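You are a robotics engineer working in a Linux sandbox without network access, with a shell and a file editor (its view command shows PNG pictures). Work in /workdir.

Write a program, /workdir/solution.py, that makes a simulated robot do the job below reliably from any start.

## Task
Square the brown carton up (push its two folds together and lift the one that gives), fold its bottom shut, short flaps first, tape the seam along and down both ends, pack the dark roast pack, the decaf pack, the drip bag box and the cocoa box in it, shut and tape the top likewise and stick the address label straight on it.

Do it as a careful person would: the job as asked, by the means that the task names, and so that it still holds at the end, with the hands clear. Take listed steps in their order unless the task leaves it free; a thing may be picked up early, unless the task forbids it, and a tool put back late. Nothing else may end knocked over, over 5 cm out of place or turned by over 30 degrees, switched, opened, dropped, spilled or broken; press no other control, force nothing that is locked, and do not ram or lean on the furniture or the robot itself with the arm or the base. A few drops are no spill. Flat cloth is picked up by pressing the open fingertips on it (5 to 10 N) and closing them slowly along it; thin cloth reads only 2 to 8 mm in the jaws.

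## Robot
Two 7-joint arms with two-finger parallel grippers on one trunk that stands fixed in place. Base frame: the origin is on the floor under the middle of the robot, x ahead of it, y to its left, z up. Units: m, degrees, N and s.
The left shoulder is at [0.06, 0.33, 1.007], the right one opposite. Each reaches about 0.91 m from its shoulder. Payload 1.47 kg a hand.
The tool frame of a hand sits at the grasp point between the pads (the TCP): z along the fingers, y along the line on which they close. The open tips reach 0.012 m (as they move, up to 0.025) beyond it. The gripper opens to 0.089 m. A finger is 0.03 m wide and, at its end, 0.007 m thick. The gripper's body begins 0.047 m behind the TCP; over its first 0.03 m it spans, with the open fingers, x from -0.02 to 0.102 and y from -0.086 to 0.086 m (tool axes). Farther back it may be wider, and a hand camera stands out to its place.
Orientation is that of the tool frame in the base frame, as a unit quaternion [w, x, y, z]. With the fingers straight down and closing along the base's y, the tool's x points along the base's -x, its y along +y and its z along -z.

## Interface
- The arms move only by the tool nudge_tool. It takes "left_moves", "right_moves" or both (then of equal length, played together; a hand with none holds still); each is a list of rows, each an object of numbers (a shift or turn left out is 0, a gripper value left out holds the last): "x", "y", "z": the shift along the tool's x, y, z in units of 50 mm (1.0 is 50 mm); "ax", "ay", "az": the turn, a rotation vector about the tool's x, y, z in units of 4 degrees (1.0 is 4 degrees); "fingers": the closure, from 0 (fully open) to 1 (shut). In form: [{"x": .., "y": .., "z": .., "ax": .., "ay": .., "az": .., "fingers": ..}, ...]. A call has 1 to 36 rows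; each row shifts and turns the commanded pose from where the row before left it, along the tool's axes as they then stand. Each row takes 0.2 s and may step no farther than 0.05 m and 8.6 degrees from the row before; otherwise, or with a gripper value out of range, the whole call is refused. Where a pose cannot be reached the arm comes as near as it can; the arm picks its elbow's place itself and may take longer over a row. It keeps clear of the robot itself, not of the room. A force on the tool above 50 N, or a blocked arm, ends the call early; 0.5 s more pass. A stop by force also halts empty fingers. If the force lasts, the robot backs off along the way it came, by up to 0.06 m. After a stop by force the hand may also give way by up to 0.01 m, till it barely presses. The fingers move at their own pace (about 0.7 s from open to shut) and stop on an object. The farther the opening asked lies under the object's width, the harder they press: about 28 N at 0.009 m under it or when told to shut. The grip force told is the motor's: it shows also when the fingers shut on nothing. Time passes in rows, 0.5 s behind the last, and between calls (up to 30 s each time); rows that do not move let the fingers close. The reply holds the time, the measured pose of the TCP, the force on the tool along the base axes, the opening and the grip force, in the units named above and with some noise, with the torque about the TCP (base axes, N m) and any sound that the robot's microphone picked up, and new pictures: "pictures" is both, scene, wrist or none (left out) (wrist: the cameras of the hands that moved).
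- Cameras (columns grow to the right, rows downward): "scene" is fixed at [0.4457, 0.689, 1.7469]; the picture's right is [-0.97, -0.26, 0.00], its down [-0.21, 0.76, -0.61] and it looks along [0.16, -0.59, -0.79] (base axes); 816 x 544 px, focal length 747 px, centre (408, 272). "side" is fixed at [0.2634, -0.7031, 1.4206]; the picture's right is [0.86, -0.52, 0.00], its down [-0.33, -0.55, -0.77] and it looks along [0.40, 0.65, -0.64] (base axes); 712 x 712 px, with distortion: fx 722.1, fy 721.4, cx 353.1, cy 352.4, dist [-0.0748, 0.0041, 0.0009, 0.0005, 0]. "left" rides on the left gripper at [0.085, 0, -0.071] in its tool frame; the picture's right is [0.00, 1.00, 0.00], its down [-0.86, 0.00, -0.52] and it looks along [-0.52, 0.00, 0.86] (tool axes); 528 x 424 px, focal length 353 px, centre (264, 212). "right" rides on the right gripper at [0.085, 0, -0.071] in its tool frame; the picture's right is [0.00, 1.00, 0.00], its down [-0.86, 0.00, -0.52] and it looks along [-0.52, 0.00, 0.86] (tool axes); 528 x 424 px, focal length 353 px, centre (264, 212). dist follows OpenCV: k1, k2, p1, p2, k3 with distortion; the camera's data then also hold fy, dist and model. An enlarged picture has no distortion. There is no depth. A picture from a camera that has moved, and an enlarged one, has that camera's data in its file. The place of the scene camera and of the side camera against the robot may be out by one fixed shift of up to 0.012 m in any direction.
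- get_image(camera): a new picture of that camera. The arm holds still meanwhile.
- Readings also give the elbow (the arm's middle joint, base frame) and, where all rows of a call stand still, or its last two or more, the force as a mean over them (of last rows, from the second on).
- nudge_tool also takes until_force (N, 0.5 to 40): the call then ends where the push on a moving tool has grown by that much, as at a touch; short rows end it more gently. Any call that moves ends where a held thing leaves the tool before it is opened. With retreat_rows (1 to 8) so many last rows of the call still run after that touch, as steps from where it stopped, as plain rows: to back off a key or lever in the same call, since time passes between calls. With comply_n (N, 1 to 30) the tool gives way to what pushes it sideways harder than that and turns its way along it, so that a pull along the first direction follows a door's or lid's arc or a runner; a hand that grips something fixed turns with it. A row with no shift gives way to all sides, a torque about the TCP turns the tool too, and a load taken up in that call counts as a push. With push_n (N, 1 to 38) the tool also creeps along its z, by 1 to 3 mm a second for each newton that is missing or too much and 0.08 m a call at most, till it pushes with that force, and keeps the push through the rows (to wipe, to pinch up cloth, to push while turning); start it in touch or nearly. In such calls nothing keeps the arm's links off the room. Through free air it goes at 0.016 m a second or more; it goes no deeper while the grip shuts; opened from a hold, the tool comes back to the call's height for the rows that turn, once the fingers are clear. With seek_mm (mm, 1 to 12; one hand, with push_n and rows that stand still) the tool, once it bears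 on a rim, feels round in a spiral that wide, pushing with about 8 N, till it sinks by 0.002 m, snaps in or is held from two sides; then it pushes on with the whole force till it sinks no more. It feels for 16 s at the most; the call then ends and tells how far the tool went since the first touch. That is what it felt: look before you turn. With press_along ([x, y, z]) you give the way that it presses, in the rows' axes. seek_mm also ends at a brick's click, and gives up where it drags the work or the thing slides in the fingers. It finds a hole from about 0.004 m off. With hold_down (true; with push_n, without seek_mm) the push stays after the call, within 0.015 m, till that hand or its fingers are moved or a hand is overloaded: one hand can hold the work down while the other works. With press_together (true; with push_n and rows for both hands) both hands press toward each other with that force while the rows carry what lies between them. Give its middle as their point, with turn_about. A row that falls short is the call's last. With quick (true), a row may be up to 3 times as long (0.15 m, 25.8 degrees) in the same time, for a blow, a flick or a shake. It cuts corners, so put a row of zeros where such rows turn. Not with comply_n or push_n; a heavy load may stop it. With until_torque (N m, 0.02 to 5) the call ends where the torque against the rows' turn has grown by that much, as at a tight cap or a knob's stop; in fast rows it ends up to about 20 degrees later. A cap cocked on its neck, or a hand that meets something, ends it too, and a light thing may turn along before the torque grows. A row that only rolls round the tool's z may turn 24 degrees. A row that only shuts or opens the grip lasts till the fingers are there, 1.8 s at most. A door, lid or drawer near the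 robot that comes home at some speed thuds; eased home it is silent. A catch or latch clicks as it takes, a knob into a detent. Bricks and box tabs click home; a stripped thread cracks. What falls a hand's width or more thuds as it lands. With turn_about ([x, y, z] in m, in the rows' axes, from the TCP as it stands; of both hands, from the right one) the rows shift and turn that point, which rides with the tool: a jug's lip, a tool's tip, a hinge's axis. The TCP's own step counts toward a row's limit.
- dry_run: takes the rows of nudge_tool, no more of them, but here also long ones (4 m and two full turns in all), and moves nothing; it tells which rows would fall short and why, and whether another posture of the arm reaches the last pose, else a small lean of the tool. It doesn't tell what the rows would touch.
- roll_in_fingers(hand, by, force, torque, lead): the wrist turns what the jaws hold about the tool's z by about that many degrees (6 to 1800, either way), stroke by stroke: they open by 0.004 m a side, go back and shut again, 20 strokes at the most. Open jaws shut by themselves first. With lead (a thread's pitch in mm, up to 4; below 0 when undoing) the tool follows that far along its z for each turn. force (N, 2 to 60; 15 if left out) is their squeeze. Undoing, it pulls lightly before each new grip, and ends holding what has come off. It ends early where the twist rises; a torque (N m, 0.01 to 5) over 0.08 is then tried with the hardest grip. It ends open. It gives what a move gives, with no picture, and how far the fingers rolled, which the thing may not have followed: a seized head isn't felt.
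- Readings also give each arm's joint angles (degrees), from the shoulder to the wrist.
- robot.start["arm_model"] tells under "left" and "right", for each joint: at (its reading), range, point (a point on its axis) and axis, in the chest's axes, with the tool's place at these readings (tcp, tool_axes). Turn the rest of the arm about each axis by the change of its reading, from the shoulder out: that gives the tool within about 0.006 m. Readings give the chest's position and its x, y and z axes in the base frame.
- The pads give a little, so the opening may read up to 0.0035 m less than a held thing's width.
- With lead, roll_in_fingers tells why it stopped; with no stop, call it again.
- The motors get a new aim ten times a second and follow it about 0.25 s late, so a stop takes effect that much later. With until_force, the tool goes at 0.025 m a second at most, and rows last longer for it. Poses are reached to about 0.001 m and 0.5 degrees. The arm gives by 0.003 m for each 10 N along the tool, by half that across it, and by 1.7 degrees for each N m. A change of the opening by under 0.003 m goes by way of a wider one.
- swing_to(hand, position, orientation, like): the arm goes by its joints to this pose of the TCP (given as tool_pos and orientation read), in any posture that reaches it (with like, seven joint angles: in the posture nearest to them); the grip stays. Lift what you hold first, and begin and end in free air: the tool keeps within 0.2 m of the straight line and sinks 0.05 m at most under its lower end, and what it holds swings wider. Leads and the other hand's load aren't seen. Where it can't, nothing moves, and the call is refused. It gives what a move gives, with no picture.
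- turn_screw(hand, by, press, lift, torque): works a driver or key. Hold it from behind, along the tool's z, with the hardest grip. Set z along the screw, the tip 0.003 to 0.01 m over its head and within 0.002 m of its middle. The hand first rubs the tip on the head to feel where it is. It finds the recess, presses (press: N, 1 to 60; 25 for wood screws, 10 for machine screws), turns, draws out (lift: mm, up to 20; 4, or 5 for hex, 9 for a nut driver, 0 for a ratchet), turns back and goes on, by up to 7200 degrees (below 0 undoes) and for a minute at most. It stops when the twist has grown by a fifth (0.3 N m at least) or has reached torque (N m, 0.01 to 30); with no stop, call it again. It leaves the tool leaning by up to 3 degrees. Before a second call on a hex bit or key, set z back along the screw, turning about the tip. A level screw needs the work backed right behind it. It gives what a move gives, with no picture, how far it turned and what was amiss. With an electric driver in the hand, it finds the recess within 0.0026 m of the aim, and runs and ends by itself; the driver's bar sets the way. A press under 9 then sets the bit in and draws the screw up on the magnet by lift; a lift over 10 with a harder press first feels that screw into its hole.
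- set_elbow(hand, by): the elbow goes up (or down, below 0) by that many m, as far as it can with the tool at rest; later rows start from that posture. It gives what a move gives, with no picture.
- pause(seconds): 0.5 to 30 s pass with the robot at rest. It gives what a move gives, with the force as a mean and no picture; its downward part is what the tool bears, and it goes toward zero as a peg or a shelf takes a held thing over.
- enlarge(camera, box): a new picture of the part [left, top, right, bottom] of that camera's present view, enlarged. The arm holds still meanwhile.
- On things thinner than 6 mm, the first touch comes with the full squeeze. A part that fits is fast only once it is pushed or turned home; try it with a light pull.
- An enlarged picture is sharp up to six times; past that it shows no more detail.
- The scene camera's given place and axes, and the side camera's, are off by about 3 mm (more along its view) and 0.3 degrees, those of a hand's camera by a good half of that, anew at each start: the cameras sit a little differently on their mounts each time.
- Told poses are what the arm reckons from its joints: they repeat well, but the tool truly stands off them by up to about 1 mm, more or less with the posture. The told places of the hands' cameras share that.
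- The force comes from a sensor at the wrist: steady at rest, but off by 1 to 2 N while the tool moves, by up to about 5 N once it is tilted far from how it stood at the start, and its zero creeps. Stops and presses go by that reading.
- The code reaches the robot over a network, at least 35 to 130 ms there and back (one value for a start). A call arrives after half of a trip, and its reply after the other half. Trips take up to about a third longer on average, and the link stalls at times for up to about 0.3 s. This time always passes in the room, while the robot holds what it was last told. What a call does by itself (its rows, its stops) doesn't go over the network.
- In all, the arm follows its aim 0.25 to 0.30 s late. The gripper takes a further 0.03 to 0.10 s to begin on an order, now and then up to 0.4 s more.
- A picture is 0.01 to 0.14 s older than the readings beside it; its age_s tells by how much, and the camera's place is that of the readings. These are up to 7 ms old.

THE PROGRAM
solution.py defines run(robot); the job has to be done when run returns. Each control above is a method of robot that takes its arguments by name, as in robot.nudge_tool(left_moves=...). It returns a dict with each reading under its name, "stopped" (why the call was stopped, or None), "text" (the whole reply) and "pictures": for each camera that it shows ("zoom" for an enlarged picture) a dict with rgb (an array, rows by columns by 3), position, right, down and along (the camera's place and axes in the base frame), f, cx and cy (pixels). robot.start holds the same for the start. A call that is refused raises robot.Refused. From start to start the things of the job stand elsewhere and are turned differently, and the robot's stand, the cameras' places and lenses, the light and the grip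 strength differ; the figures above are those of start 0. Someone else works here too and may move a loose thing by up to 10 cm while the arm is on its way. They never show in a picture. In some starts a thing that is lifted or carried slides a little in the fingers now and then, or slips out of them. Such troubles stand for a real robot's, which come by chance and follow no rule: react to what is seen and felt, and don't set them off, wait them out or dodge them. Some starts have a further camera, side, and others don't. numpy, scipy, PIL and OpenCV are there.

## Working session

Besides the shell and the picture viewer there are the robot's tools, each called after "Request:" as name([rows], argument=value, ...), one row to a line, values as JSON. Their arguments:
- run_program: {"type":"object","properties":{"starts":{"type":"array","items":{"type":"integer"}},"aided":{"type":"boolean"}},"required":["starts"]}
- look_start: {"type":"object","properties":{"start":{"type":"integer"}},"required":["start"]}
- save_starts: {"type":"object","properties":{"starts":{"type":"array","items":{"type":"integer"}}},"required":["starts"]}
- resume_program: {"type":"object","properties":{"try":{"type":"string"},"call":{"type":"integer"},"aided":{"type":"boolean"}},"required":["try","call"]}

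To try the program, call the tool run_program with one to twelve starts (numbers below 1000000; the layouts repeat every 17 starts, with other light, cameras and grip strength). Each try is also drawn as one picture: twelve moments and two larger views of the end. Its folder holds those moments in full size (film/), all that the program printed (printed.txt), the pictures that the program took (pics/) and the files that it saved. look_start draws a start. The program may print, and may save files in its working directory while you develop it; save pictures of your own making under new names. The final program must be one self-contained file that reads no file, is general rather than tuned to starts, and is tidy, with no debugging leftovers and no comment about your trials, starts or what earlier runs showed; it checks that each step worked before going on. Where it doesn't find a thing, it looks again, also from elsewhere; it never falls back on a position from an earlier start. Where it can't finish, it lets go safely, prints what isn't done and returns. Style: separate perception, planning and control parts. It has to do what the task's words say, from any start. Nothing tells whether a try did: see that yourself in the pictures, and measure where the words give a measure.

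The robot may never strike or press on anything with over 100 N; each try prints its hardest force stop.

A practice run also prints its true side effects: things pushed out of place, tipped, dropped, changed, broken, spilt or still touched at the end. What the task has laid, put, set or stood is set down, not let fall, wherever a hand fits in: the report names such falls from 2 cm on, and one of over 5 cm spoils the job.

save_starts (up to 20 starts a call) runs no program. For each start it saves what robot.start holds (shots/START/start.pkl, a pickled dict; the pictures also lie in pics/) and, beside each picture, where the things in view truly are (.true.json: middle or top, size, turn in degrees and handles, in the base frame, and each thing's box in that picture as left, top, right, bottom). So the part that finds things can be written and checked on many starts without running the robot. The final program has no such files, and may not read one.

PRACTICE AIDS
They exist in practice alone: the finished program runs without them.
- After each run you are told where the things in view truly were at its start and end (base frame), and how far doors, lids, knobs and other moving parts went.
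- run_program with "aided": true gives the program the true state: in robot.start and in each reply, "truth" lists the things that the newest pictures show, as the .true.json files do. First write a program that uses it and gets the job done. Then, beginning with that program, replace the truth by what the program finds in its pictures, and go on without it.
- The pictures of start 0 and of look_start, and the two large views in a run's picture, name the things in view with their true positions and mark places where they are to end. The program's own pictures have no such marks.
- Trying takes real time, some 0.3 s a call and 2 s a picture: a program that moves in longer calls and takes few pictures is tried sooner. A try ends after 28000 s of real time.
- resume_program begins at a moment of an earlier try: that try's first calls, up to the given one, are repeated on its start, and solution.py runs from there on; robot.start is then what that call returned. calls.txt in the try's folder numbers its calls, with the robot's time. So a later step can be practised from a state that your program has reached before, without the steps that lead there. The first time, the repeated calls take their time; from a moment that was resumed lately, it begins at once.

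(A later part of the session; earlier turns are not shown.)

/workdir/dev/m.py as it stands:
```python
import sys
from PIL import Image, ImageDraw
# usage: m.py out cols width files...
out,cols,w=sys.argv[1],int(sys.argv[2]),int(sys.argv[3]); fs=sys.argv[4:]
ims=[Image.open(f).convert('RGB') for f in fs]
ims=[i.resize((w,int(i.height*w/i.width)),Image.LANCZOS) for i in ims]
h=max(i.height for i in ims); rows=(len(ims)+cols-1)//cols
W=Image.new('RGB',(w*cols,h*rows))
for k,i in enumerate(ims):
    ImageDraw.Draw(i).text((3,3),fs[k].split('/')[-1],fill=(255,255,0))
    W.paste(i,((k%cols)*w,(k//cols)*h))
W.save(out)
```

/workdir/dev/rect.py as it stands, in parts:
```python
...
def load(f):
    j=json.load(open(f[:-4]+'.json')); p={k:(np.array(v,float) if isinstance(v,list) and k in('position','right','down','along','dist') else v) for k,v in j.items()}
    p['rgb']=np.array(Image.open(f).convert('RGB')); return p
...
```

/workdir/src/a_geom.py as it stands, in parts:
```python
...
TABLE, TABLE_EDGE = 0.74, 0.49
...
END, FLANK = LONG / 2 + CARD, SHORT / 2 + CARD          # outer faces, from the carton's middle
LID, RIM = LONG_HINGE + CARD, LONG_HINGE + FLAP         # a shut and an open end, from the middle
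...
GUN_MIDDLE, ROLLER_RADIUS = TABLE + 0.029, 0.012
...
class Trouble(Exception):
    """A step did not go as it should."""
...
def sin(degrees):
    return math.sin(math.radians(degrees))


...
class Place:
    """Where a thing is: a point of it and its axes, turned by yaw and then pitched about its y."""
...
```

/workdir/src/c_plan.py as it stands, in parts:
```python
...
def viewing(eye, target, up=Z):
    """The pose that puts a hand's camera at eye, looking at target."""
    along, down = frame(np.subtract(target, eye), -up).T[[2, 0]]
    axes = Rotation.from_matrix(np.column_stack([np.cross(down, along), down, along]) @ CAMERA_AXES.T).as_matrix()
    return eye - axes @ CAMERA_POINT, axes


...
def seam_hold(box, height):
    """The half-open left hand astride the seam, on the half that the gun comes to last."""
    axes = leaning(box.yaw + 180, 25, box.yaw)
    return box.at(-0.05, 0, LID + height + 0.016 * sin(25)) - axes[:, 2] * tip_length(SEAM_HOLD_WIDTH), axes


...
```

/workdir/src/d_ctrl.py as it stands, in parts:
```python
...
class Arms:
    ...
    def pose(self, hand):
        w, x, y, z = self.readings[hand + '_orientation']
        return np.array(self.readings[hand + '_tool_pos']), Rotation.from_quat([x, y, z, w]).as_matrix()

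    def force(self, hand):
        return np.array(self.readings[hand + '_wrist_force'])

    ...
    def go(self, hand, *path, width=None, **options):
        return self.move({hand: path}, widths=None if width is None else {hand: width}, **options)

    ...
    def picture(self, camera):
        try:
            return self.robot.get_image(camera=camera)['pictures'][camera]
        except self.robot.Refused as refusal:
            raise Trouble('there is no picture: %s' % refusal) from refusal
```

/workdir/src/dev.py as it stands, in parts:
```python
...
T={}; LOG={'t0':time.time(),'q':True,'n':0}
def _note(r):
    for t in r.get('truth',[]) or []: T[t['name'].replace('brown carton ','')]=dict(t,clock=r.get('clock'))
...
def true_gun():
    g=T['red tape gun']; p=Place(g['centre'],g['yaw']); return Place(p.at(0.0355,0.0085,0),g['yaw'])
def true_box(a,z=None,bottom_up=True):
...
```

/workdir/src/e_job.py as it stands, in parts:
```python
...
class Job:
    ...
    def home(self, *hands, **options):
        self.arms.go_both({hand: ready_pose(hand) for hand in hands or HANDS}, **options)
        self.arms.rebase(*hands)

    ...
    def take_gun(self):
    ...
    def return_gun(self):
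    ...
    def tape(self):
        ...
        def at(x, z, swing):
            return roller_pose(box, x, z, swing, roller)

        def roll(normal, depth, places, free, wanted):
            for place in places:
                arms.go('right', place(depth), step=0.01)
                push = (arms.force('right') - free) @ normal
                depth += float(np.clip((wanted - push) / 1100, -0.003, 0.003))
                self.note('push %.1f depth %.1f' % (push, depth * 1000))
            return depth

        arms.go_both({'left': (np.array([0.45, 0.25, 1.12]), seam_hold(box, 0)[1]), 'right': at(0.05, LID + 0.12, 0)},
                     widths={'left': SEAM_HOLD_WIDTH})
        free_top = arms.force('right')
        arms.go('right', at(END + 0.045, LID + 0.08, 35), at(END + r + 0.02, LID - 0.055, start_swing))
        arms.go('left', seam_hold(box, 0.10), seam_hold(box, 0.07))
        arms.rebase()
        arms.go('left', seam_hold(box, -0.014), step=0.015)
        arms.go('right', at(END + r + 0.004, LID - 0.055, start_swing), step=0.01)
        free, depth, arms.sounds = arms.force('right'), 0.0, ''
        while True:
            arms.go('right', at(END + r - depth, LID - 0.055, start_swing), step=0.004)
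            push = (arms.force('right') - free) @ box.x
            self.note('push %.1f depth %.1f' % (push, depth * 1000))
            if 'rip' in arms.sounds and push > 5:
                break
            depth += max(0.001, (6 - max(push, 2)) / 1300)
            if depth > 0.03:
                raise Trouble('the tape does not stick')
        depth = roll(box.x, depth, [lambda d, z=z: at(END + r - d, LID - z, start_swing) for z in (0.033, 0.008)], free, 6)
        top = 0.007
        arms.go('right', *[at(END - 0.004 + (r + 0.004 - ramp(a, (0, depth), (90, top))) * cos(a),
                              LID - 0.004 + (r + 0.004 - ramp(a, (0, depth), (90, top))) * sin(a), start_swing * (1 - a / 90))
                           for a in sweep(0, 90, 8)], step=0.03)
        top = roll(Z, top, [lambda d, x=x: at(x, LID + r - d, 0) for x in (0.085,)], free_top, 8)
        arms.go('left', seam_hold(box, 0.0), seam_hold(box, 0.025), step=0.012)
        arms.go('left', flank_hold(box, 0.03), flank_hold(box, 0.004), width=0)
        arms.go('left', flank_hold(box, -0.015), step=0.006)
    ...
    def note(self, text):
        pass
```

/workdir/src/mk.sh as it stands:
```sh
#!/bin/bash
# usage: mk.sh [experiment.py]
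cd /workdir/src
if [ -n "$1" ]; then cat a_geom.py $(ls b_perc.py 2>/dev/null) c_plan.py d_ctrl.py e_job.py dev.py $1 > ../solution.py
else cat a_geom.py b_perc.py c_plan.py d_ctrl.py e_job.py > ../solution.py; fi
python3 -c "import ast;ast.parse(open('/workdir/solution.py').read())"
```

```bash
cd /workdir; cut -c1-190 runs/039_start7/printed.txt | head -125; ls runs/039_start7/pics
```

```text
1 pic scene C[650 87 853] y-90 t88 
2 t71.7/12 l[644 132 887] F[-0.1 0.0 -0.1] w0 q[8 35 -8 95 68 72 -36] | r[660 -139 879] F[0.9 -0.6 0.7] w89 q[1 54 -10 85 92 99 -48] 
       C[650 87 853] y-90 t88 rw=88
3 t72.9/13 l[645 115 888] F[-0.4 0.1 -0.2] w0 q[9 35 -8 95 69 70 -35] | r[661 -122 879] F[0.7 -0.8 0.7] w89 q[2 54 -9 85 93 98 -48] 
4 t73.7/14 l[646 112 888] F[-0.9 3.7 1.2] w0 q[10 35 -8 94 69 70 -34] | r[662 -120 878] F[0.1 -5.0 0.9] w89 q[3 54 -9 85 93 97 -48] 
       C[650 87 853] y-90 t90 rw=90
5 t74.5/16 l[646 112 888] F[-0.5 8.5 0.7] w0 q[10 35 -8 94 69 70 -34] | r[663 -119 878] F[1.2 -9.3 0.4] w89 q[3 54 -9 85 93 97 -48] 
       C[651 88 853] y-90 t90 rw=90
6 t75.3/17 l[646 112 888] F[-0.5 9.6 0.4] w0 q[10 35 -8 94 69 70 -34] | r[663 -119 878] F[0.4 -10.5 1.4] w89 q[3 54 -9 85 93 97 -48] 
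       C[651 88 853] y-89 t90 rw=90
7 t82.6/26 l[719 31 906] F[7.3 6.8 0.2] w0 q[12 57 -5 56 64 78 -20] | r[551 -131 892] F[-6.9 -7.0 -1.8] w90 q[9 16 -2 147 143 76 11] 
       C[689 24 896] y134 t89 rw=88
8 t84.2/29 l[720 31 894] F[7.4 7.2 6.0] w0 q[12 58 -5 56 64 77 -21] | r[553 -130 882] F[-8.7 -7.6 6.2] w90 q[9 19 -2 146 143 78 9] 
       C[690 23 891] y135 t90 rw=87
9 t85.6/31 l[724 34 887] F[0.0 0.2 -0.8] w0 q[11 61 -5 52 63 79 -20] | r[545 -137 880] F[0.8 -0.3 -0.5] w89 q[8 18 -2 148 143 80 9] 
       C[689 21 891] y134 t90 rw=87
10 t87.0/32 l[706 125 967] F[0.0 -0.3 -1.2] w0 q[5 48 -9 62 62 88 -22] | r[518 -161 979] F[0.8 -0.2 -0.6] w89 q[7 -7 -3 156 137 66 21] 
11 t91.6/37 l[451 301 1080] F[0.2 0.2 -0.5] w0 q[13 -33 -6 135 -7 58 10] | r[450 -300 1080] F[-0.3 0.0 -0.2] w89 q[-5 -33 8 135 4 58 1] 
12 pic scene C[689 21 891] y134 t90 rw=87
      true box [ 0.616 -0.043  0.891] -46.0 [('back wall', [0.543, -0.107, 0.891], 93.2), ('left wall', [0.694, -0.123, 0.891], 86.8), ('right wall', [0.538, 0.037, 0.891], 86.8)]
13 t93.8/40 r[465 -118 1102] F[-0.2 0.2 0.4] w0 q[-7 -21 26 120 20 63 58] 
14 t96.2/42 r[535 34 1092] F[0.0 0.0 0.1] w0 q[-1 10 41 94 -5 59 87] 
15 t97.8/44 r[537 36 1067] F[-0.1 0.1 0.2] w0 q[-0 11 41 97 -6 55 87] 
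16 t99.0/46 r[538 37 1063] F[0.1 0.7 7.8] w0 q[-0 11 40 98 -6 53 87] 
17 t103.6/52 r[605 -25 959] F[-0.6 -0.5 3.2] w0 q[5 30 32 83 -16 66 85] 
       C[686 27 891] y134 t90 rb=98 rw=88
18 t105.6/55 r[584 -10 1084] F[-0.1 0.2 0.2] w0 q[-0 19 38 82 -10 68 83] 
       C[685 27 891] y134 t90 rb=49 rw=88
19 t107.8/57 r[691 -124 1092] F[0.2 0.0 0.3] w0 q[-8 28 34 70 -8 68 68] 
20 t109.4/58 r[693 -126 1067] F[0.2 0.1 0.4] w0 q[-10 27 34 75 -7 63 67] 
21 t110.6/60 r[692 -126 1063] F[0.1 0.3 7.5] w0 q[-10 27 34 77 -6 62 66] 
22 t115.2/66 r[634 -55 959] F[-0.3 1.5 3.2] w0 q[2 33 32 79 -17 67 81] 
       C[688 21 891] y134 t90 lb=98 rb=49 rw=88
23 t117.2/69 r[648 -76 1085] F[0.1 0.0 0.0] w0 q[-3 25 34 72 -10 72 75] 
       C[687 20 891] y134 t90 lb=49 rb=49 rw=88
24 t119.0/71 r[464 -190 1096] F[-0.2 0.0 -0.1] w0 q[-11 -38 17 143 54 47 23] 
25 t121.8/73 l[635 -21 1078] F[-0.1 -0.1 -0.3] w89 q[27 32 6 59 0 75 75] 
26 t124.4/77 l[637 -23 954] F[0.0 -0.5 4.9] w90 q[30 47 4 50 -3 82 77] 
       C[688 20 891] y134 t90 lb=90 rb=91 rw=88
27 t125.7/79 r[524 -132 1037] F[0.1 0.1 -0.1] w0 q[-8 -19 27 138 61 28 20] 
       C[688 20 891] y134 t90 lb=91 rb=91 rw=88
28 t128.1/82 r[555 -104 1034] F[-3.5 -3.2 2.4] w0 q[-8 -11 31 132 57 23 24] 
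       C[695 27 891] y133 t90 kb=18 ft=6 lb=91 rb=91 rw=88
29 t130.9/86 r[578 -82 969] F[0.8 1.1 11.2] w0 q[-6 3 34 129 68 10 10] 
       C[692 24 891] y133 t90 kb=90 kt=2 ft=4 lb=91 rb=92 rw=88
30 t132.6/89 l[635 -21 1084] F[0.1 0.0 -0.2] w89 q[27 32 5 57 1 77 75] 
       C[692 24 891] y133 t90 kb=90 kt=2 ft=4 lb=90 rb=90 rw=88
31 t135.4/93 l[712 108 1098] F[0.1 0.0 -0.8] w0 q[-5 43 21 48 30 83 8] 
       C[691 24 891] y133 t90 kb=90 kt=2 ft=4 lb=90 rb=90 rw=88
32 t136.4/94 l[682 79 1038] F[0.0 0.2 -0.3] w0 q[-6 34 22 73 35 69 0] 
33 t138.8/97 l[652 51 1036] F[4.0 3.3 -1.2] w0 q[-5 28 23 83 37 64 0] 
       C[690 22 891] y134 t90 kb=90 kt=3 fb=24 ft=4 lb=90 rb=90 rw=88
34 t141.6/102 l[622 19 968] F[-3.8 0.1 11.4] w0 q[-4 27 25 95 41 52 -6] 
       C[692 24 891] y134 t90 kb=90 kt=2 fb=90 ft=3 lb=90 rb=90 rw=88
35 t144.2/105  
       C[692 24 891] y134 t90 kb=90 fb=90 ft=3 lb=90 rb=90 rw=88
36 t146.4/108 l[695 92 1066] F[-0.2 -1.0 -0.5] w0 q[-6 37 21 64 33 75 3] | r[508 -148 1061] F[-0.1 0.2 -0.3] w0 q[-10 -26 25 139 59 35 22] 
       C[691 25 891] y134 t90 kb=53 fb=49 lb=89 rb=89 rw=88
37 t148.8/111 l[449 300 1079] F[0.0 0.5 -0.2] w0 q[-13 -34 14 135 10 59 -4] | r[450 -300 1079] F[-0.1 0.3 -0.3] w0 q[-18 -35 18 135 13 59 -6] 
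38 pic scene C[691 25 891] y134 t90 kb=53 fb=49 lb=89 rb=89 rw=88
      true box [ 0.619 -0.04   0.891] -46.0 [('back wall', [0.547, -0.105, 0.891], 91.6), ('left wall', [0.696, -0.121, 0.891], 88.4), ('right wall', [0.541, 0.041, 0.891], 88.4)]
39 pic right C[691 25 891] y134 t90 kb=53 fb=49 lb=89 rb=89 rw=88
40 t151.5/115 r[636 -450 837] F[1.0 1.4 0.7] w55 q[-24 31 14 98 -9 52 -4] 
41 t152.9/117 r[632 -451 773] F[0.0 0.5 0.3] w55 q[-23 37 13 100 -11 44 -3] 
42 t154.1/119 r[632 -451 772] F[0.4 0.5 0.1] w22 q[-23 37 13 100 -11 44 -3] 
43 t156.9/123 r[582 -450 973] F[-0.2 0.2 -4.4] w22 q[-26 13 15 100 -4 68 -8] 
44 t161.1/131 r[440 -272 1199] F[0.8 -0.5 -4.2] w22 q[-38 -6 6 121 77 118 62] 
45 t164.9/136 l[431 -61 1070] F[-0.3 -0.3 -0.1] w0 q[21 -1 3 134 107 72 -46] 
46 t167.7/140 r[440 -122 1201] F[1.3 -5.6 -2.3] w22 q[-31 -18 20 130 90 102 66] 
47 t168.7/142 r[440 -169 1201] F[1.0 -0.3 -3.5] w22 q[-33 -15 16 129 86 108 64] 
48 pic right C[691 25 891] y134 t90 kb=53 fb=49 lb=89 rb=89 rw=88
{'name': 'red tape gun', 'centre': [0.457, -0.161, 1.149], 'size': [0.307, 0.125, 0.058], 'yaw': 95.0, 'tilt': 92, 'foot_top_z': [0.994, 1.303], 'handles': [[0.44, -0.164, 1.242]], 'clock': 
49 t172.1/148 l[450 250 1121] F[0.0 -0.5 -0.5] w66 q[3 -30 0 127 18 66 -48] | r[673 -101 1258] F[0.6 -0.1 -4.3] w22 q[-25 -0 40 104 114 32 63] 
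50 t175.2/154 r[843 -276 947] F[0.9 -0.3 -4.9] w22 q[-28 55 33 77 98 46 104] 
51 t177.8/157 l[578 1 1045] F[0.3 -0.1 -0.6] w66 q[12 9 20 102 4 45 -18] 
52 t179.6/162 l[580 0 970] F[-0.8 -0.6 10.2] w69 q[12 13 20 111 4 32 -18] 
       C[691 25 891] y134 t90 kb=90 fb=90 lb=90 rb=90 rw=88
53 t180.6/163 r[832 -269 948] F[3.1 -2.5 -4.3] w22 q[-30 53 34 81 100 45 101] !! rip
       C[691 26 891] y134 t90 kb=90 fb=90 lb=90 rb=90 rw=88
54 t181.4/165 r[831 -270 949] F[5.3 -4.3 -4.0] w22 q[-30 53 34 82 101 45 100] 
      # push 2.8 depth 0.0
55 t182.2/167 r[830 -270 949] F[6.7 -6.1 -4.0] w22 q[-30 52 34 82 101 45 100] 
       C[691 27 891] y134 t90 kb=90 fb=90 lb=90 rb=90 rw=88
      # push 5.1 depth 2.4
56 t183.0/168 r[829 -270 949] F[7.5 -6.8 -3.5] w22 q[-30 52 34 82 101 45 100] 
      # push 6.1 depth 3.4
57 t183.8/169 r[829 -269 950] F[7.7 -6.9 -4.1] w22 q[-30 52 34 83 102 45 99] 
       C[690 27 891] y134 t90 kb=90 fb=90 lb=90 rb=90 rw=88
      # push 6.4 depth 4.4
58 t184.6/171 r[829 -269 950] F[8.0 -7.5 -3.5] w22 q[-30 52 34 83 102 45 99] 
      # push 7.0 depth 5.4
59 t185.4/172 r[828 -269 949] F[8.8 -7.8 -3.8] w22 q[-30 52 34 83 102 45 99] 
       C[690 28 891] y134 t90 kb=90 fb=90 lb=90 rb=90 rw=88
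      # push 7.8 depth 6.4
60 t186.2/174 r[827 -269 949] F[9.1 -8.3 -3.6] w22 q[-30 52 34 83 102 45 99] 
      # push 8.3 depth 7.4
61 t187.0/175 r[827 -269 950] F[9.6 -8.7 -3.7] w22 q[-30 52 34 84 102 45 98] 
      # push 9.0 depth 8.4
62 t187.8/177 r[826 -268 950] F[9.6 -8.6 -3.8] w22 q[-30 52 34 84 102 45 98] 
       C[689 28 891] y134 t90 kb=90 fb=90 lb=90 rb=90 rw=88
      # push 8.9 depth 9.4
63 t188.6/179 r[826 -267 950] F[8.8 -8.4 -3.8] w22 q[-30 51 34 84 102 45 98] 
       C[688 30 891] y134 t90 kb=90 fb=90 lb=90 rb=90 rw=88
      # push 8.2 depth 10.4
64 t189.4/181 r[824 -265 949] F[8.2 -7.9 -3.9] w22 q[-30 51 34 84 102 45 98] 
       C[687 31 891] y134 t90 kb=90 fb=90 lb=90 rb=90 rw=88
      # push 7.4 depth 11.4
65 t190.2/182 r[824 -265 949] F[8.9 -8.0 -3.6] w22 q[-30 51 34 84 103 45 98] 
      # push 8.0 depth 12.4
66 t191.0/184 r[824 -265 949] F[8.4 -8.0 -3.7] w22 q[-30 51 35 84 103 45 98] 
       C[686 32 891] y134 t90 kb=90 fb=90 lb=90 rb=90 rw=88
      # push 7.6 depth 13.4
67 t191.8/186 r[822 -262 948] F[7.1 -6.6 -4.2] w22 q[-30 51 35 85 103 45 98] 
       C[684 35 891] y134 t90 kb=90 fb=90 lb=90 rb=90 rw=88
      # push 5.7 depth 14.4
68 t192.6/187 r[821 -262 949] F[7.6 -6.9 -4.3] w22 q[-30 51 35 85 103 45 97] 
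      # push 6.3 depth 15.4
69 t193.6/189 r[820 -260 948] F[6.8 -5.9 -4.3] w22 q[-31 51 35 86 103 45 97] 
       C[681 37 891] y134 t90 kb=90 fb=90 lb=90 rb=90 rw=88
      # push 5.0 depth 16.4
70 t194.4/191 r[820 -260 948] F[7.0 -6.5 -4.1] w22 q[-31 51 35 86 103 45 97] 
      # push 5.6 depth 17.4
71 t195.2/193 r[819 -260 948] F[7.7 -6.9 -4.0] w22 q[-31 51 35 86 103 45 97] 
      # push 6.4 depth 18.4
72 t196.0/195 r[819 -259 948] F[7.5 -6.9 -4.0] w22 q[-31 50 35 86 103 45 97] 
032_scene.json
032_scene.png
033_scene.json
033_scene.png
047_scene.json
047_scene.png
081_scene.json
081_scene.png
082_right.json
082_right.png
093_right.json
093_right.png
129_scene.json
129_scene.png
```

```bash
cd /workdir; python3 dev/m.py /tmp/m.png 3 528 runs/039_start7/pics/082_right.png runs/039_start7/pics/093_right.png runs/039_start7/pics/129_scene.png
```

```text
(no output)
```

View /tmp/m.png

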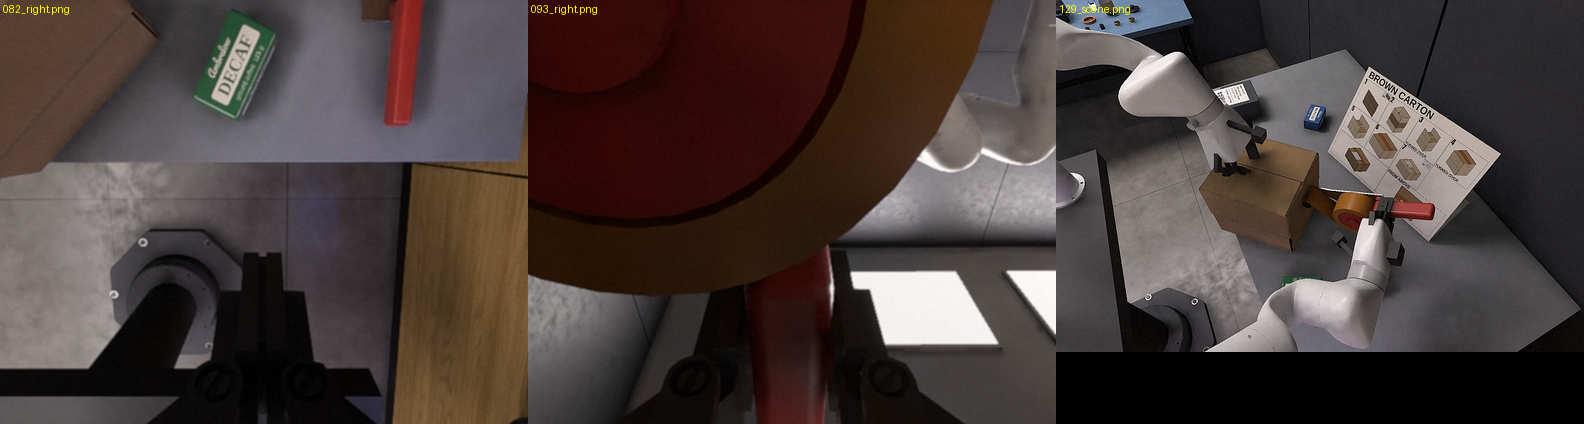

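```bash
cd /workdir/src; python3 - <<'EOF'
s=open('e_job.py').read()
a=s.index("        arms.go('left', seam_hold(box, -0.014), step=0.015)")
b=s.index("        depth = roll(box.x, depth, [lambda d, z=z: at(END + r - d, LID - z, start_swing)")
s=s[:a]+'''        arms.go('left', seam_hold(box, -0.017), step=0.015)
        free, arms.sounds = arms.force('right'), ''
        if arms.go('right', at(END + r - 0.015, LID - 0.055, start_swing), step=0.002, guard=2.5):
            raise Trouble('the gun has not met the carton')
        early = (arms.pose('right')[0] - at(END + r, LID - 0.055, start_swing)[0]) @ box.x
        roller[0] += early / sin(start_swing)
        self.note('early %.1f' % (early * 1000))
        depth = 0.005
        here = at(END + r, LID - 0.055, start_swing)[0]
        low = 0.055 + (here - arms.pose('right')[0])[2]
        depth = roll(box.x, depth, [lambda d: at(END + r - d, LID - low, start_swing)], free, 6)
        if 'rip' not in arms.sounds:
            raise Trouble('the tape does not stick')
'''+s[b:]
s=s.replace("at(END + r + 0.02, LID - 0.055, start_swing))","at(END + r + 0.025, LID - 0.055, start_swing))")
open('e_job.py','w').write(s)
EOF
cat > x3.py <<'EOF'
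def look_ends(j,name):
    a=j.arms; box=j.box
    a.go('left',viewing(box.at(-0.27,0.05,0.20),box.at(-0.11,0,0.03))); a.picture('left'); j.home('left')
def run(robot):
    _note(robot.start); j=Job(robot); a=j.arms
    try:
        j.box=true_box(a,TABLE+RIM); j.gun=Place([0.7135,-0.4352,GUN_MIDDLE],-6)
        a.carrying['right']=True
        j.tape(); a.picture('scene'); look_ends(j,'b')
    except Trouble as e: print('TROUBLE',e); a.picture('scene')
EOF
./mk.sh x3.py; grep -n "" ../runs/039_start7/calls.txt | sed -n '78,96p' | cut -c1-150; python3 - <<'EOF'
import json
for c in ('right','side'):
    t=json.load(open('/workdir/shots/7/pics/000_%s.true.json'%c))
    print([x for x in (t if isinstance(t,list) else t['things']) if 'gun' in x['name']])
EOF
```

```text
78:78 183.8 s nudge_tool
79:79 184.6 s nudge_tool
80:80 185.4 s nudge_tool
81:81 186.2 s nudge_tool
82:82 187.0 s nudge_tool
83:83 187.8 s nudge_tool
84:84 188.6 s nudge_tool
85:85 189.4 s nudge_tool
86:86 190.2 s nudge_tool
87:87 191.0 s nudge_tool
88:88 191.8 s nudge_tool
89:89 192.6 s nudge_tool
90:90 193.6 s nudge_tool
91:91 194.4 s nudge_tool
92:92 195.2 s nudge_tool
93:93 196.0 s nudge_tool
94:94 196.8 s nudge_tool
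95:95 197.6 s nudge_tool
96:96 198.4 s nudge_tool
[]
[]
```

```bash
cd /workdir; sed -n '55,72p' runs/039_start7/calls.txt; cat dev/lay.py; ls shots/7 shots/7/pics; grep -l "gun" shots/*/pics/*.true.json | head -30
```

```text
55 141.6 s nudge_tool
56 144.2 s pause
57 146.4 s nudge_tool
58 148.8 s nudge_tool
59 148.8 s get_image
60 148.9 s get_image
61 151.5 s nudge_tool
62 152.9 s nudge_tool
63 154.1 s nudge_tool
64 156.9 s nudge_tool
65 161.1 s nudge_tool
66 164.9 s nudge_tool
67 167.7 s nudge_tool
68 168.7 s nudge_tool
69 168.8 s get_image
70 172.1 s nudge_tool
71 175.2 s nudge_tool
72 177.8 s nudge_tool
import json,glob,math,numpy as np,cv2
from PIL import Image
def things(s):
    T={}
    for f in sorted(glob.glob(f'/workdir/shots/{s}/pics/*.true.json')):
        for t in json.load(open(f))['things']: T.setdefault(t['name'],t)
    return T
if __name__=='__main__':
    ims=[]
    for s in range(17):
        T=things(s); im=np.full((230,390,3),255,np.uint8)
        px=lambda P:np.c_[(0.6-P[:,1])*300,(1.1-P[:,0])*300].round().astype(np.int32)
        def box(c,yaw,a0,a1,b0,b1,col,th=1):
            u=np.array([math.cos(math.radians(yaw)),math.sin(math.radians(yaw))]); v=np.array([-u[1],u[0]])
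            P=np.array([np.array(c[:2])+a*u+b*v for a,b in((a0,b0),(a1,b0),(a1,b1),(a0,b1))])
            cv2.fillPoly(im,[px(P)],col) if th<0 else cv2.polylines(im,[px(P)],True,col,th)
        c=T['brown carton']; box(c['centre'],c['yaw'],-.11,.30,-.15,.15,(200,170,120),-1); box(c['centre'],c['yaw'],-.11,.30,-.055,.055,(0,0,0))
        for n,col in(('dark roast pack',(200,0,0)),('decaf pack',(0,150,0)),('drip bag box',(0,0,220)),('cocoa box',(230,200,0)),('label feeder',(60,60,60)),('address label',(190,190,190)),('red tape gun',(255,120,120))):
            if n in T: t=T[n]; a,b=t['size'][0]/2,t['size'][1]/2; box(t['centre'],t['yaw'],-a,a,-b,b,col,-1)
        for x in(.5,.6,.7,.8,.9): cv2.line(im,(0,int((1.1-x)*300)),(8,int((1.1-x)*300)),(0,0,0))
        cv2.line(im,(0,183),(390,183),(0,0,0)); cv2.line(im,(180,183),(180,200),(0,0,0)); cv2.rectangle(im,(0,0),(389,229),(0,0,0))
        cv2.putText(im,str(s),(5,20),0,.6,(0,0,0),2); ims.append(im[:215])
    ims+=[ims[0]*0]*3
    Image.fromarray(np.vstack([np.hstack(ims[i:i+4]) for i in range(0,20,4)])).save('/workdir/v/a.png')
shots/7:
pics
start.pkl

shots/7/pics:
000_left.json
000_left.png
000_left.true.json
000_right.json
000_right.png
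000_right.true.json
000_scene.json
000_scene.png
000_scene.true.json
000_side.json
000_side.png
000_side.true.json
shots/12/pics/000_left.true.json
shots/12/pics/000_right.true.json
shots/12/pics/000_scene.true.json
shots/12/pics/000_side.true.json
shots/13/pics/000_left.true.json
shots/13/pics/000_right.true.json
shots/13/pics/000_scene.true.json
shots/13/pics/000_side.true.json
shots/6/pics/000_left.true.json
shots/6/pics/000_right.true.json
shots/6/pics/000_scene.true.json
shots/6/pics/000_side.true.json
```

```bash
cd /workdir/src; cat > x3.py <<'EOF'
def look_ends(j):
    a=j.arms; box=j.box
    a.go('left',viewing(box.at(-0.27,0.05,0.20),box.at(-0.11,0,0.03))); a.picture('left'); j.home('left')
    a.go('right',viewing(box.at(0.20,-0.22,0.18),box.at(0.11,0,0.03))); a.picture('right'); j.home('right')
def run(robot):
    _note(robot.start); j=Job(robot); a=j.arms
    try:
        j.gun=true_gun(); print(j.gun.point,j.gun.yaw); j.box=true_box(a,TABLE+RIM)
        j.take_gun()
        j.tape(); a.picture('scene'); j.return_gun(); a.picture('right'); print(T['red tape gun']); look_ends(j)
    except Trouble as e: print('TROUBLE',e); a.picture('scene')
EOF
./mk.sh x3.py
```

```text
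(no output)
```

Request:
resume_program(try="039_start7", call=60, aided=true)

```text
start 7: the program crashed; ended at 149 s after 0 calls; force stops 0; side effects: none; picture: runs/040_start7/film.png
truly, at the start (base frame, m): brown carton middle [0.655, 0.1, 0.742], turned -90.0 degrees; dark roast pack middle [0.588, 0.28, 0.762], turned -95.0 degrees; brown carton inside top [0.605, 0.099, 0.838], turned -90.0 degrees; decaf pack middle [0.587, -0.27, 0.762], turned -26.0 degrees; drip bag box middle [0.876, 0.254, 0.76], turned -134.0 degrees; cocoa box middle [0.754, -0.317, 0.761], turned -1.0 degrees; address label middle [0.636, 0.43, 0.815], turned -94.0 degrees; brown carton back bottom flap middle [0.551, -0.091, 0.752], turned to 0.0 degrees (shut 90.0, open 0.0); brown carton right bottom flap middle [0.555, -0.106, 0.745], turned to -0.0 degrees (shut 90.0, open 0.0); brown carton back wall middle [0.655, -0.09, 0.752], turned to 178.0 degrees (shut 90.0, open 0.0); brown carton right wall middle [0.655, -0.106, 0.745], turned to 2.0 degrees (shut 90.0, open 0.0); brown carton front bottom flap middle [0.551, 0.099, 0.742], turned to 0.0 degrees (shut 90.0, open 0.0); brown carton left bottom flap middle [0.555, 0.114, 0.749], turned to 0.0 degrees (shut 90.0, open 0.0); brown carton left wall middle [0.654, 0.115, 0.749], turned to 2.0 degrees (shut 90.0, open 0.0); brown carton back top flap middle [0.759, -0.09, 0.752], turned to 0.0 degrees (shut 90.0, open 0.0); brown carton right top flap middle [0.755, -0.105, 0.745], turned to -0.0 degrees (shut 90.0, open 0.0)
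truly, at the end (base frame, m): brown carton middle [0.691, 0.025, 0.891], turned 134.0 degrees; dark roast pack middle [0.588, 0.28, 0.762], turned -95.0 degrees; brown carton inside top [0.621, -0.042, 0.941], turned 134.0 degrees; decaf pack middle [0.587, -0.27, 0.762], turned -26.0 degrees; drip bag box middle [0.876, 0.254, 0.76], turned -134.0 degrees; cocoa box middle [0.754, -0.317, 0.761], turned -1.0 degrees; address label middle [0.636, 0.43, 0.815], turned -94.0 degrees; brown carton back bottom flap middle [0.575, -0.079, 0.976], turned to 52.7 degrees (shut 90.0, open 0.0); brown carton back wall middle [0.547, -0.105, 0.891], turned to 91.6 degrees (shut 90.0, open 0.0); brown carton left bottom flap middle [0.664, -0.085, 0.944], turned to 88.8 degrees (shut 90.0, open 0.0); brown carton right wall middle [0.541, 0.041, 0.891], turned to 88.4 degrees (shut 90.0, open 0.0); brown carton right bottom flap middle [0.574, 0.005, 0.944], turned to 88.9 degrees (shut 90.0, open 0.0); brown carton left wall middle [0.696, -0.121, 0.891], turned to 88.4 degrees (shut 90.0, open 0.0); brown carton back top flap middle [0.548, -0.104, 0.788], turned to 1.8 degrees (shut 90.0, open 0.0); brown carton front bottom flap middle [0.664, 0.0, 0.979], turned to 49.3 degrees (shut 90.0, open 0.0); label feeder middle [0.664, 0.429, 0.777], turned -94.0 degrees
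truly, parts that move: brown carton back bottom flap turns from 90 (shut) to 0 (open) degrees: 0 at the start, -1.3 to 90.3 on the way, 52.7 at the end; brown carton right bottom flap turns from 90 (shut) to 0 (open) degrees: -0 at the start, -0 to 97.5 on the way, 88.9 at the end; brown carton back wall turns from 90 (shut) to 0 (open) degrees: 178 at the start, 90.3 to 178 on the way, 91.6 at the end; brown carton right wall turns from 90 (shut) to 0 (open) degrees: 2 at the start, 2 to 89.7 on the way, 88.4 at the end; brown carton front bottom flap turns from 90 (shut) to 0 (open) degrees: 0 at the start, 0 to 90.2 on the way, 49.3 at the end; brown carton left bottom flap turns from 90 (shut) to 0 (open) degrees: 0 at the start, -0.1 to 97.6 on the way, 88.8 at the end; brown carton left wall turns from 90 (shut) to 0 (open) degrees: 2 at the start, 2 to 89.7 on the way, 88.4 at the end; brown carton back top flap turns from 90 (shut) to 0 (open) degrees: 0 at the start, -0.5 to 3.4 on the way, 1.8 at the end
Traceback (most recent call last):
  File "solution.py", line 599, in run
    j.gun=true_gun(); print(j.gun.point,j.gun.yaw); j.box=true_box(a,TABLE+RIM)
          ~~~~~~~~^^
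  File "solution.py", line 582, in true_gun
    g=T['red tape gun']; p=Place(g['centre'],g['yaw']); return Place(p.at(0.0355,0.0085,0),g['yaw'])
      ~^^^^^^^^^^^^^^^^
KeyError: 'red tape gun'
```

```bash
cd /workdir/src; sed -i "s/        j.gun=true_gun(); print/        a.picture('right'); j.gun=true_gun(); print/" x3.py; ./mk.sh x3.py
```

```text
(no output)
```

Request:
resume_program(try="039_start7", call=60, aided=true)

```text
start 7: the program crashed; ended at 149 s after 1 calls; force stops 0; side effects: none; picture: runs/041_start7/film.png
truly, at the start (base frame, m): brown carton middle [0.655, 0.1, 0.742], turned -90.0 degrees; dark roast pack middle [0.588, 0.28, 0.762], turned -95.0 degrees; brown carton inside top [0.605, 0.099, 0.838], turned -90.0 degrees; decaf pack middle [0.587, -0.27, 0.762], turned -26.0 degrees; drip bag box middle [0.876, 0.254, 0.76], turned -134.0 degrees; cocoa box middle [0.754, -0.317, 0.761], turned -1.0 degrees; address label middle [0.636, 0.43, 0.815], turned -94.0 degrees; brown carton back bottom flap middle [0.551, -0.091, 0.752], turned to 0.0 degrees (shut 90.0, open 0.0); brown carton right bottom flap middle [0.555, -0.106, 0.745], turned to -0.0 degrees (shut 90.0, open 0.0); brown carton back wall middle [0.655, -0.09, 0.752], turned to 178.0 degrees (shut 90.0, open 0.0); brown carton right wall middle [0.655, -0.106, 0.745], turned to 2.0 degrees (shut 90.0, open 0.0); brown carton front bottom flap middle [0.551, 0.099, 0.742], turned to 0.0 degrees (shut 90.0, open 0.0); brown carton left bottom flap middle [0.555, 0.114, 0.749], turned to 0.0 degrees (shut 90.0, open 0.0); brown carton left wall middle [0.654, 0.115, 0.749], turned to 2.0 degrees (shut 90.0, open 0.0); brown carton back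 top flap middle [0.759, -0.09, 0.752], turned to 0.0 degrees (shut 90.0, open 0.0); brown carton right top flap middle [0.755, -0.105, 0.745], turned to -0.0 degrees (shut 90.0, open 0.0)
truly, at the end (base frame, m): brown carton middle [0.691, 0.025, 0.891], turned 134.0 degrees; dark roast pack middle [0.588, 0.28, 0.762], turned -95.0 degrees; decaf pack middle [0.587, -0.27, 0.762], turned -26.0 degrees; drip bag box middle [0.876, 0.254, 0.76], turned -134.0 degrees; cocoa box middle [0.754, -0.317, 0.761], turned -1.0 degrees; address label middle [0.636, 0.43, 0.815], turned -94.0 degrees; brown carton back bottom flap middle [0.575, -0.079, 0.976], turned to 52.7 degrees (shut 90.0, open 0.0); brown carton back wall middle [0.547, -0.105, 0.891], turned to 91.6 degrees (shut 90.0, open 0.0); brown carton left bottom flap middle [0.664, -0.085, 0.944], turned to 88.8 degrees (shut 90.0, open 0.0); brown carton right wall middle [0.541, 0.041, 0.891], turned to 88.4 degrees (shut 90.0, open 0.0); brown carton right bottom flap middle [0.574, 0.005, 0.944], turned to 88.9 degrees (shut 90.0, open 0.0); brown carton left wall middle [0.696, -0.121, 0.891], turned to 88.4 degrees (shut 90.0, open 0.0); brown carton back top flap middle [0.548, -0.104, 0.788], turned to 1.8 degrees (shut 90.0, open 0.0); brown carton front bottom flap middle [0.664, 0.0, 0.979], turned to 49.3 degrees (shut 90.0, open 0.0); label feeder middle [0.664, 0.429, 0.777], turned -94.0 degrees; brown carton right top flap middle [0.542, 0.041, 0.792], turned to 0.2 degrees (shut 90.0, open 0.0)
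truly, parts that move: brown carton back bottom flap turns from 90 (shut) to 0 (open) degrees: 0 at the start, 0 to 52.7 on the way, 52.7 at the end; brown carton right bottom flap turns from 90 (shut) to 0 (open) degrees: -0 at the start, -0 to 88.9 on the way, 88.9 at the end; brown carton back wall turns from 90 (shut) to 0 (open) degrees: 178 at the start, 91.6 to 178 on the way, 91.6 at the end; brown carton right wall turns from 90 (shut) to 0 (open) degrees: 2 at the start, 2 to 88.4 on the way, 88.4 at the end; brown carton front bottom flap turns from 90 (shut) to 0 (open) degrees: 0 at the start, 0 to 49.3 on the way, 49.3 at the end; brown carton left bottom flap turns from 90 (shut) to 0 (open) degrees: 0 at the start, 0 to 88.8 on the way, 88.8 at the end; brown carton left wall turns from 90 (shut) to 0 (open) degrees: 2 at the start, 2 to 88.4 on the way, 88.4 at the end; brown carton back top flap turns from 90 (shut) to 0 (open) degrees: 0 at the start, 0 to 1.8 on the way, 1.8 at the end
1 pic right C[691 25 891] y134 t90 kb=53 fb=49 lb=89 rb=89 rw=88
Traceback (most recent call last):
  File "solution.py", line 599, in run
    a.picture('right'); j.gun=true_gun(); print(j.gun.point,j.gun.yaw); j.box=true_box(a,TABLE+RIM)
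                              ~~~~~~~~^^
  File "solution.py", line 582, in true_gun
    g=T['red tape gun']; p=Place(g['centre'],g['yaw']); return Place(p.at(0.0355,0.0085,0),g['yaw'])
      ~^^^^^^^^^^^^^^^^
KeyError: 'red tape gun'
```

```bash
cd /workdir; grep -h "red tape gun" runs/0[12]*/printed.txt runs/00*/printed.txt | head -5 | cut -c1-250; grep -n "gun" dev/e15.py dev/e14.py | head
```

```text
{'name': 'red tape gun', 'centre': [0.679, -0.435, 0.769], 'size': [0.307, 0.125, 0.058], 'yaw': -2.0, 'tilt': 0, 'foot_top_z': [0.74, 0.798], 'handles': [[0.585, -0.45, 0.769]], 'clock': None}
{'name': 'red tape gun', 'centre': [0.68, -0.435, 0.89], 'size': [0.307, 0.125, 0.058], 'yaw': -2.0, 'tilt': 42, 'foot_top_z': [0.765, 1.015], 'handles': [[0.61, -0.45, 0.953]], 'clock': 17.4} [-0.06, 0.27, 0.0]
{'name': 'red tape gun', 'centre': [0.637, -0.121, 1.052], 'size': [0.307, 0.125, 0.058], 'yaw': 89.0, 'tilt': 124, 'foot_top_z': [0.908, 1.195], 'handles': [[0.619, -0.173, 1.129]], 'clock': 25.3} [-0.25, 0.12, 0.08]
{'name': 'red tape gun', 'centre': [0.681, -0.435, 0.89], 'size': [0.307, 0.125, 0.058], 'yaw': -2.0, 'tilt': 41, 'foot_top_z': [0.767, 1.014], 'handles': [[0.61, -0.45, 0.952]], 'clock': 25.1} [-0.06, 0.24, -0.01] 20.8
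{'name': 'red tape gun', 'centre': [0.636, -0.121, 1.052], 'size': [0.307, 0.125, 0.058], 'yaw': 100.0, 'tilt': 92, 'foot_top_z': [0.897, 1.207], 'handles': [[0.62, -0.124, 1.146]], 'clock': 37.0}
dev/e15.py:27:    b.go('right',[0.58,-0.3,1.15]); b.go('right',[0.52,-0.26,1.27],R,pictures='both'); print(b.T['red tape gun'])
dev/e15.py:29:    b.go('right',[0.52,-0.10,1.27],R,step=0.015); b.go('right',[0.52,-0.15,1.27],R,pictures='both'); print(b.T['red tape gun']); b.carton()
dev/e14.py:18:    # gun
dev/e14.py:23:    b.path(right=[roll(a,0.001) for a in range(5,61,5)],pictures='both'); print(b.T['red tape gun'],b.last['right_wrist_torque'])
dev/e14.py:24:    b.path(right=[roll(a,(a-60)*0.002) for a in range(65,91,5)]+[roll(90,0.15)],pictures='both'); print(b.T['red tape gun'],b.last['right_wrist_torque'])
dev/e14.py:25:    b.go('right',[0.62,-0.35,1.15],frame(Y,x=-Z),pictures='both'); print(b.T['red tape gun'],b.last['right_wrist_torque'])
```

```bash
cd /workdir/src; sed -i "s/a.picture('right'); j.gun=true_gun(); print/T['red tape gun']=dict(centre=[0.679,-0.435,0.769],yaw=-2.0,clock=0); j.gun=true_gun(); print/" x3.py; ./mk.sh x3.py
```

```text
(no output)
```

Request:
resume_program(try="039_start7", call=60, aided=true)

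```text
start 7: the program ran to its end; ended at 207 s after 27 calls; force stops 0; side effects: parcel gun is still touched; picture: runs/042_start7/film.png
truly, at the start (base frame, m): brown carton middle [0.655, 0.1, 0.742], turned -90.0 degrees; dark roast pack middle [0.588, 0.28, 0.762], turned -95.0 degrees; brown carton inside top [0.605, 0.099, 0.838], turned -90.0 degrees; decaf pack middle [0.587, -0.27, 0.762], turned -26.0 degrees; drip bag box middle [0.876, 0.254, 0.76], turned -134.0 degrees; cocoa box middle [0.754, -0.317, 0.761], turned -1.0 degrees; address label middle [0.636, 0.43, 0.815], turned -94.0 degrees; brown carton back bottom flap middle [0.551, -0.091, 0.752], turned to 0.0 degrees (shut 90.0, open 0.0); brown carton right bottom flap middle [0.555, -0.106, 0.745], turned to -0.0 degrees (shut 90.0, open 0.0); brown carton back wall middle [0.655, -0.09, 0.752], turned to 178.0 degrees (shut 90.0, open 0.0); brown carton right wall middle [0.655, -0.106, 0.745], turned to 2.0 degrees (shut 90.0, open 0.0); brown carton front bottom flap middle [0.551, 0.099, 0.742], turned to 0.0 degrees (shut 90.0, open 0.0); brown carton left bottom flap middle [0.555, 0.114, 0.749], turned to 0.0 degrees (shut 90.0, open 0.0); brown carton left wall middle [0.654, 0.115, 0.749], turned to 2.0 degrees (shut 90.0, open 0.0); brown carton back top flap middle [0.759, -0.09, 0.752], turned to 0.0 degrees (shut 90.0, open 0.0); brown carton right top flap middle [0.755, -0.105, 0.745], turned to -0.0 degrees (shut 90.0, open 0.0)
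truly, at the end (base frame, m): brown carton middle [0.091, 0.394, 0.063], turned 53.0 degrees; dark roast pack middle [0.589, 0.297, 0.762], turned -105.0 degrees; brown carton inside top [0.168, 0.338, 0.011], turned 53.0 degrees; decaf pack middle [0.587, -0.27, 0.762], turned -26.0 degrees; drip bag box middle [0.876, 0.254, 0.76], turned -134.0 degrees; cocoa box middle [0.754, -0.317, 0.761], turned -1.0 degrees; address label middle [0.636, 0.43, 0.815], turned -94.0 degrees; red tape gun middle [0.482, 0.108, 1.067], turned -47.0 degrees; leaflet middle [0.996, -0.073, 0.873], turned -76.0 degrees; label feeder middle [0.664, 0.429, 0.777], turned -94.0 degrees
truly, parts that move: brown carton back bottom flap turns from 90 (shut) to 0 (open) degrees: 0 at the start, 0 to 90.2 on the way, 88.3 at the end; brown carton right bottom flap turns from 90 (shut) to 0 (open) degrees: -0 at the start, -0 to 90 on the way, 89.7 at the end; brown carton back wall turns from 90 (shut) to 0 (open) degrees: 178 at the start, 90.1 to 178 on the way, 90.2 at the end; brown carton right wall turns from 90 (shut) to 0 (open) degrees: 2 at the start, 2 to 89.9 on the way, 89.8 at the end; brown carton front bottom flap turns from 90 (shut) to 0 (open) degrees: 0 at the start, 0 to 90.2 on the way, 88.1 at the end; brown carton left bottom flap turns from 90 (shut) to 0 (open) degrees: 0 at the start, 0 to 90 on the way, 89.7 at the end; brown carton left wall turns from 90 (shut) to 0 (open) degrees: 2 at the start, 2 to 89.9 on the way, 89.8 at the end; brown carton back top flap turns from 90 (shut) to 0 (open) degrees: 0 at the start, 0 to 1.8 on the way, 0.8 at the end
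 t176.3/58 r[846 -282 949] F[1.3 -0.2 -4.0] w22 q[-28 56 32 76 96 46 105] 
12 t179.5/64 l[579 2 1046] F[0.0 0.1 -0.4] w66 q[12 9 20 102 4 45 -17] 
13 t181.5/68 l[581 2 970] F[-3.4 2.0 16.6] w70 q[12 13 20 111 4 32 -18] 
       C[692 26 891] y134 t90 kb=90 fb=90 lb=90 rb=90 rw=88
14 t185.1/76 r[830 -266 949] F[1.3 -0.7 -4.4] w22 q[-30 53 34 82 100 46 102] !! stopped in row 15 (right hand): the force on the tool changed by as much as was asked; the commanded pose now 
       C[692 26 891] y134 t90 kb=88 fb=88 lb=90 rb=90 rw=88
      # early 1.5
15 t185.8/78 r[828 -266 949] F[4.5 -4.0 -4.4] w22 q[-30 52 34 83 102 45 100] !! rip
      # push 5.2 depth 5.7
16 t187.1/82 r[828 -266 970] F[4.6 -4.1 -4.9] w22 q[-30 50 35 84 102 44 101] !! rip
       C[692 27 891] y134 t90 kb=88 fb=88 lb=90 rb=90 rw=88
      # push 5.4 depth 6.3
17 t188.2/85 r[828 -265 994] F[4.1 -3.9 -5.2] w22 q[-30 47 35 84 101 43 104] !! rip
       C[691 27 892] y134 t90 kb=88 fb=88 lb=90 rb=90 rw=88
      # push 4.9 depth 7.3
18 t191.2/93 r[717 -149 1144] F[4.3 -3.5 -3.2] w22 q[-29 13 40 107 120 39 43] !! rip
       C[691 28 891] y134 t90 kb=88 fb=88 lb=90 rb=90 rw=89
19 t192.4/96 r[700 -131 1146] F[4.6 -4.6 -1.4] w25 q[-28 10 41 110 123 38 41] 
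       C[687 32 891] y134 t90 kb=88 fb=88 ft=2 lb=90 rb=90 rw=90
      # push 3.2 depth 10.0
20 t194.8/101 l[580 1 1010] F[-0.2 0.0 -0.4] w66 q[12 10 20 107 4 38 -18] 
       C[634 88 891] y136 t90 kb=88 fb=88 ft=2 lb=90 rb=90 rw=90
21 t197.2/108 l[652 49 989] F[-0.2 0.2 0.0] w0 q[-3 29 20 87 41 59 -6] 
       C[634 88 891] y136 t90 kb=88 fb=88 lb=90 rb=90 rw=90
22 t198.7/112 l[652 48 970] F[-0.2 0.0 1.8] w0 q[-2 30 20 89 41 57 -8] 
23 t200.7/116 r[655 -83 1145] F[3.3 -3.4 0.6] w22 q[-26 2 43 117 133 38 37] 
       C[632 95 891] y132 t90 kb=88 fb=88 lb=90 rb=90 rw=90
      # push 5.2 depth 12.5
24 t202.8/121 r[608 -34 1145] F[4.3 -4.9 3.1] w22 q[-22 -5 46 122 145 36 32] 
       C[612 142 891] y121 t90 kb=88 fb=88 lb=90 rb=90 rw=90
      # push 7.7 depth 12.8
25 t204.7/126 r[567 11 1139] F[1.2 -0.1 -4.4] w22 q[-19 -9 49 125 154 34 29] !! snap
       C[361 249 844] y100 t146 kb=88 fb=88 lb=90 rb=90 rw=90
      # push 0.2 depth 15.8
26 t207.1/130 r[444 142 1081] F[0.7 -0.2 -4.4] w22 q[-40 -58 84 128 176 32 5] !! row 9 (row 9: the arm would meet the robot's body; short by 0.018 m and 5.0 degrees) thud, thud
       C[91 394 63] y53 t92 kb=88 fb=88 lb=90 rb=90 rw=90
TROUBLE a pose is out of reach
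27 pic scene C[91 394 63] y53 t92 kb=88 fb=88 lb=90 rb=90 rw=90
```

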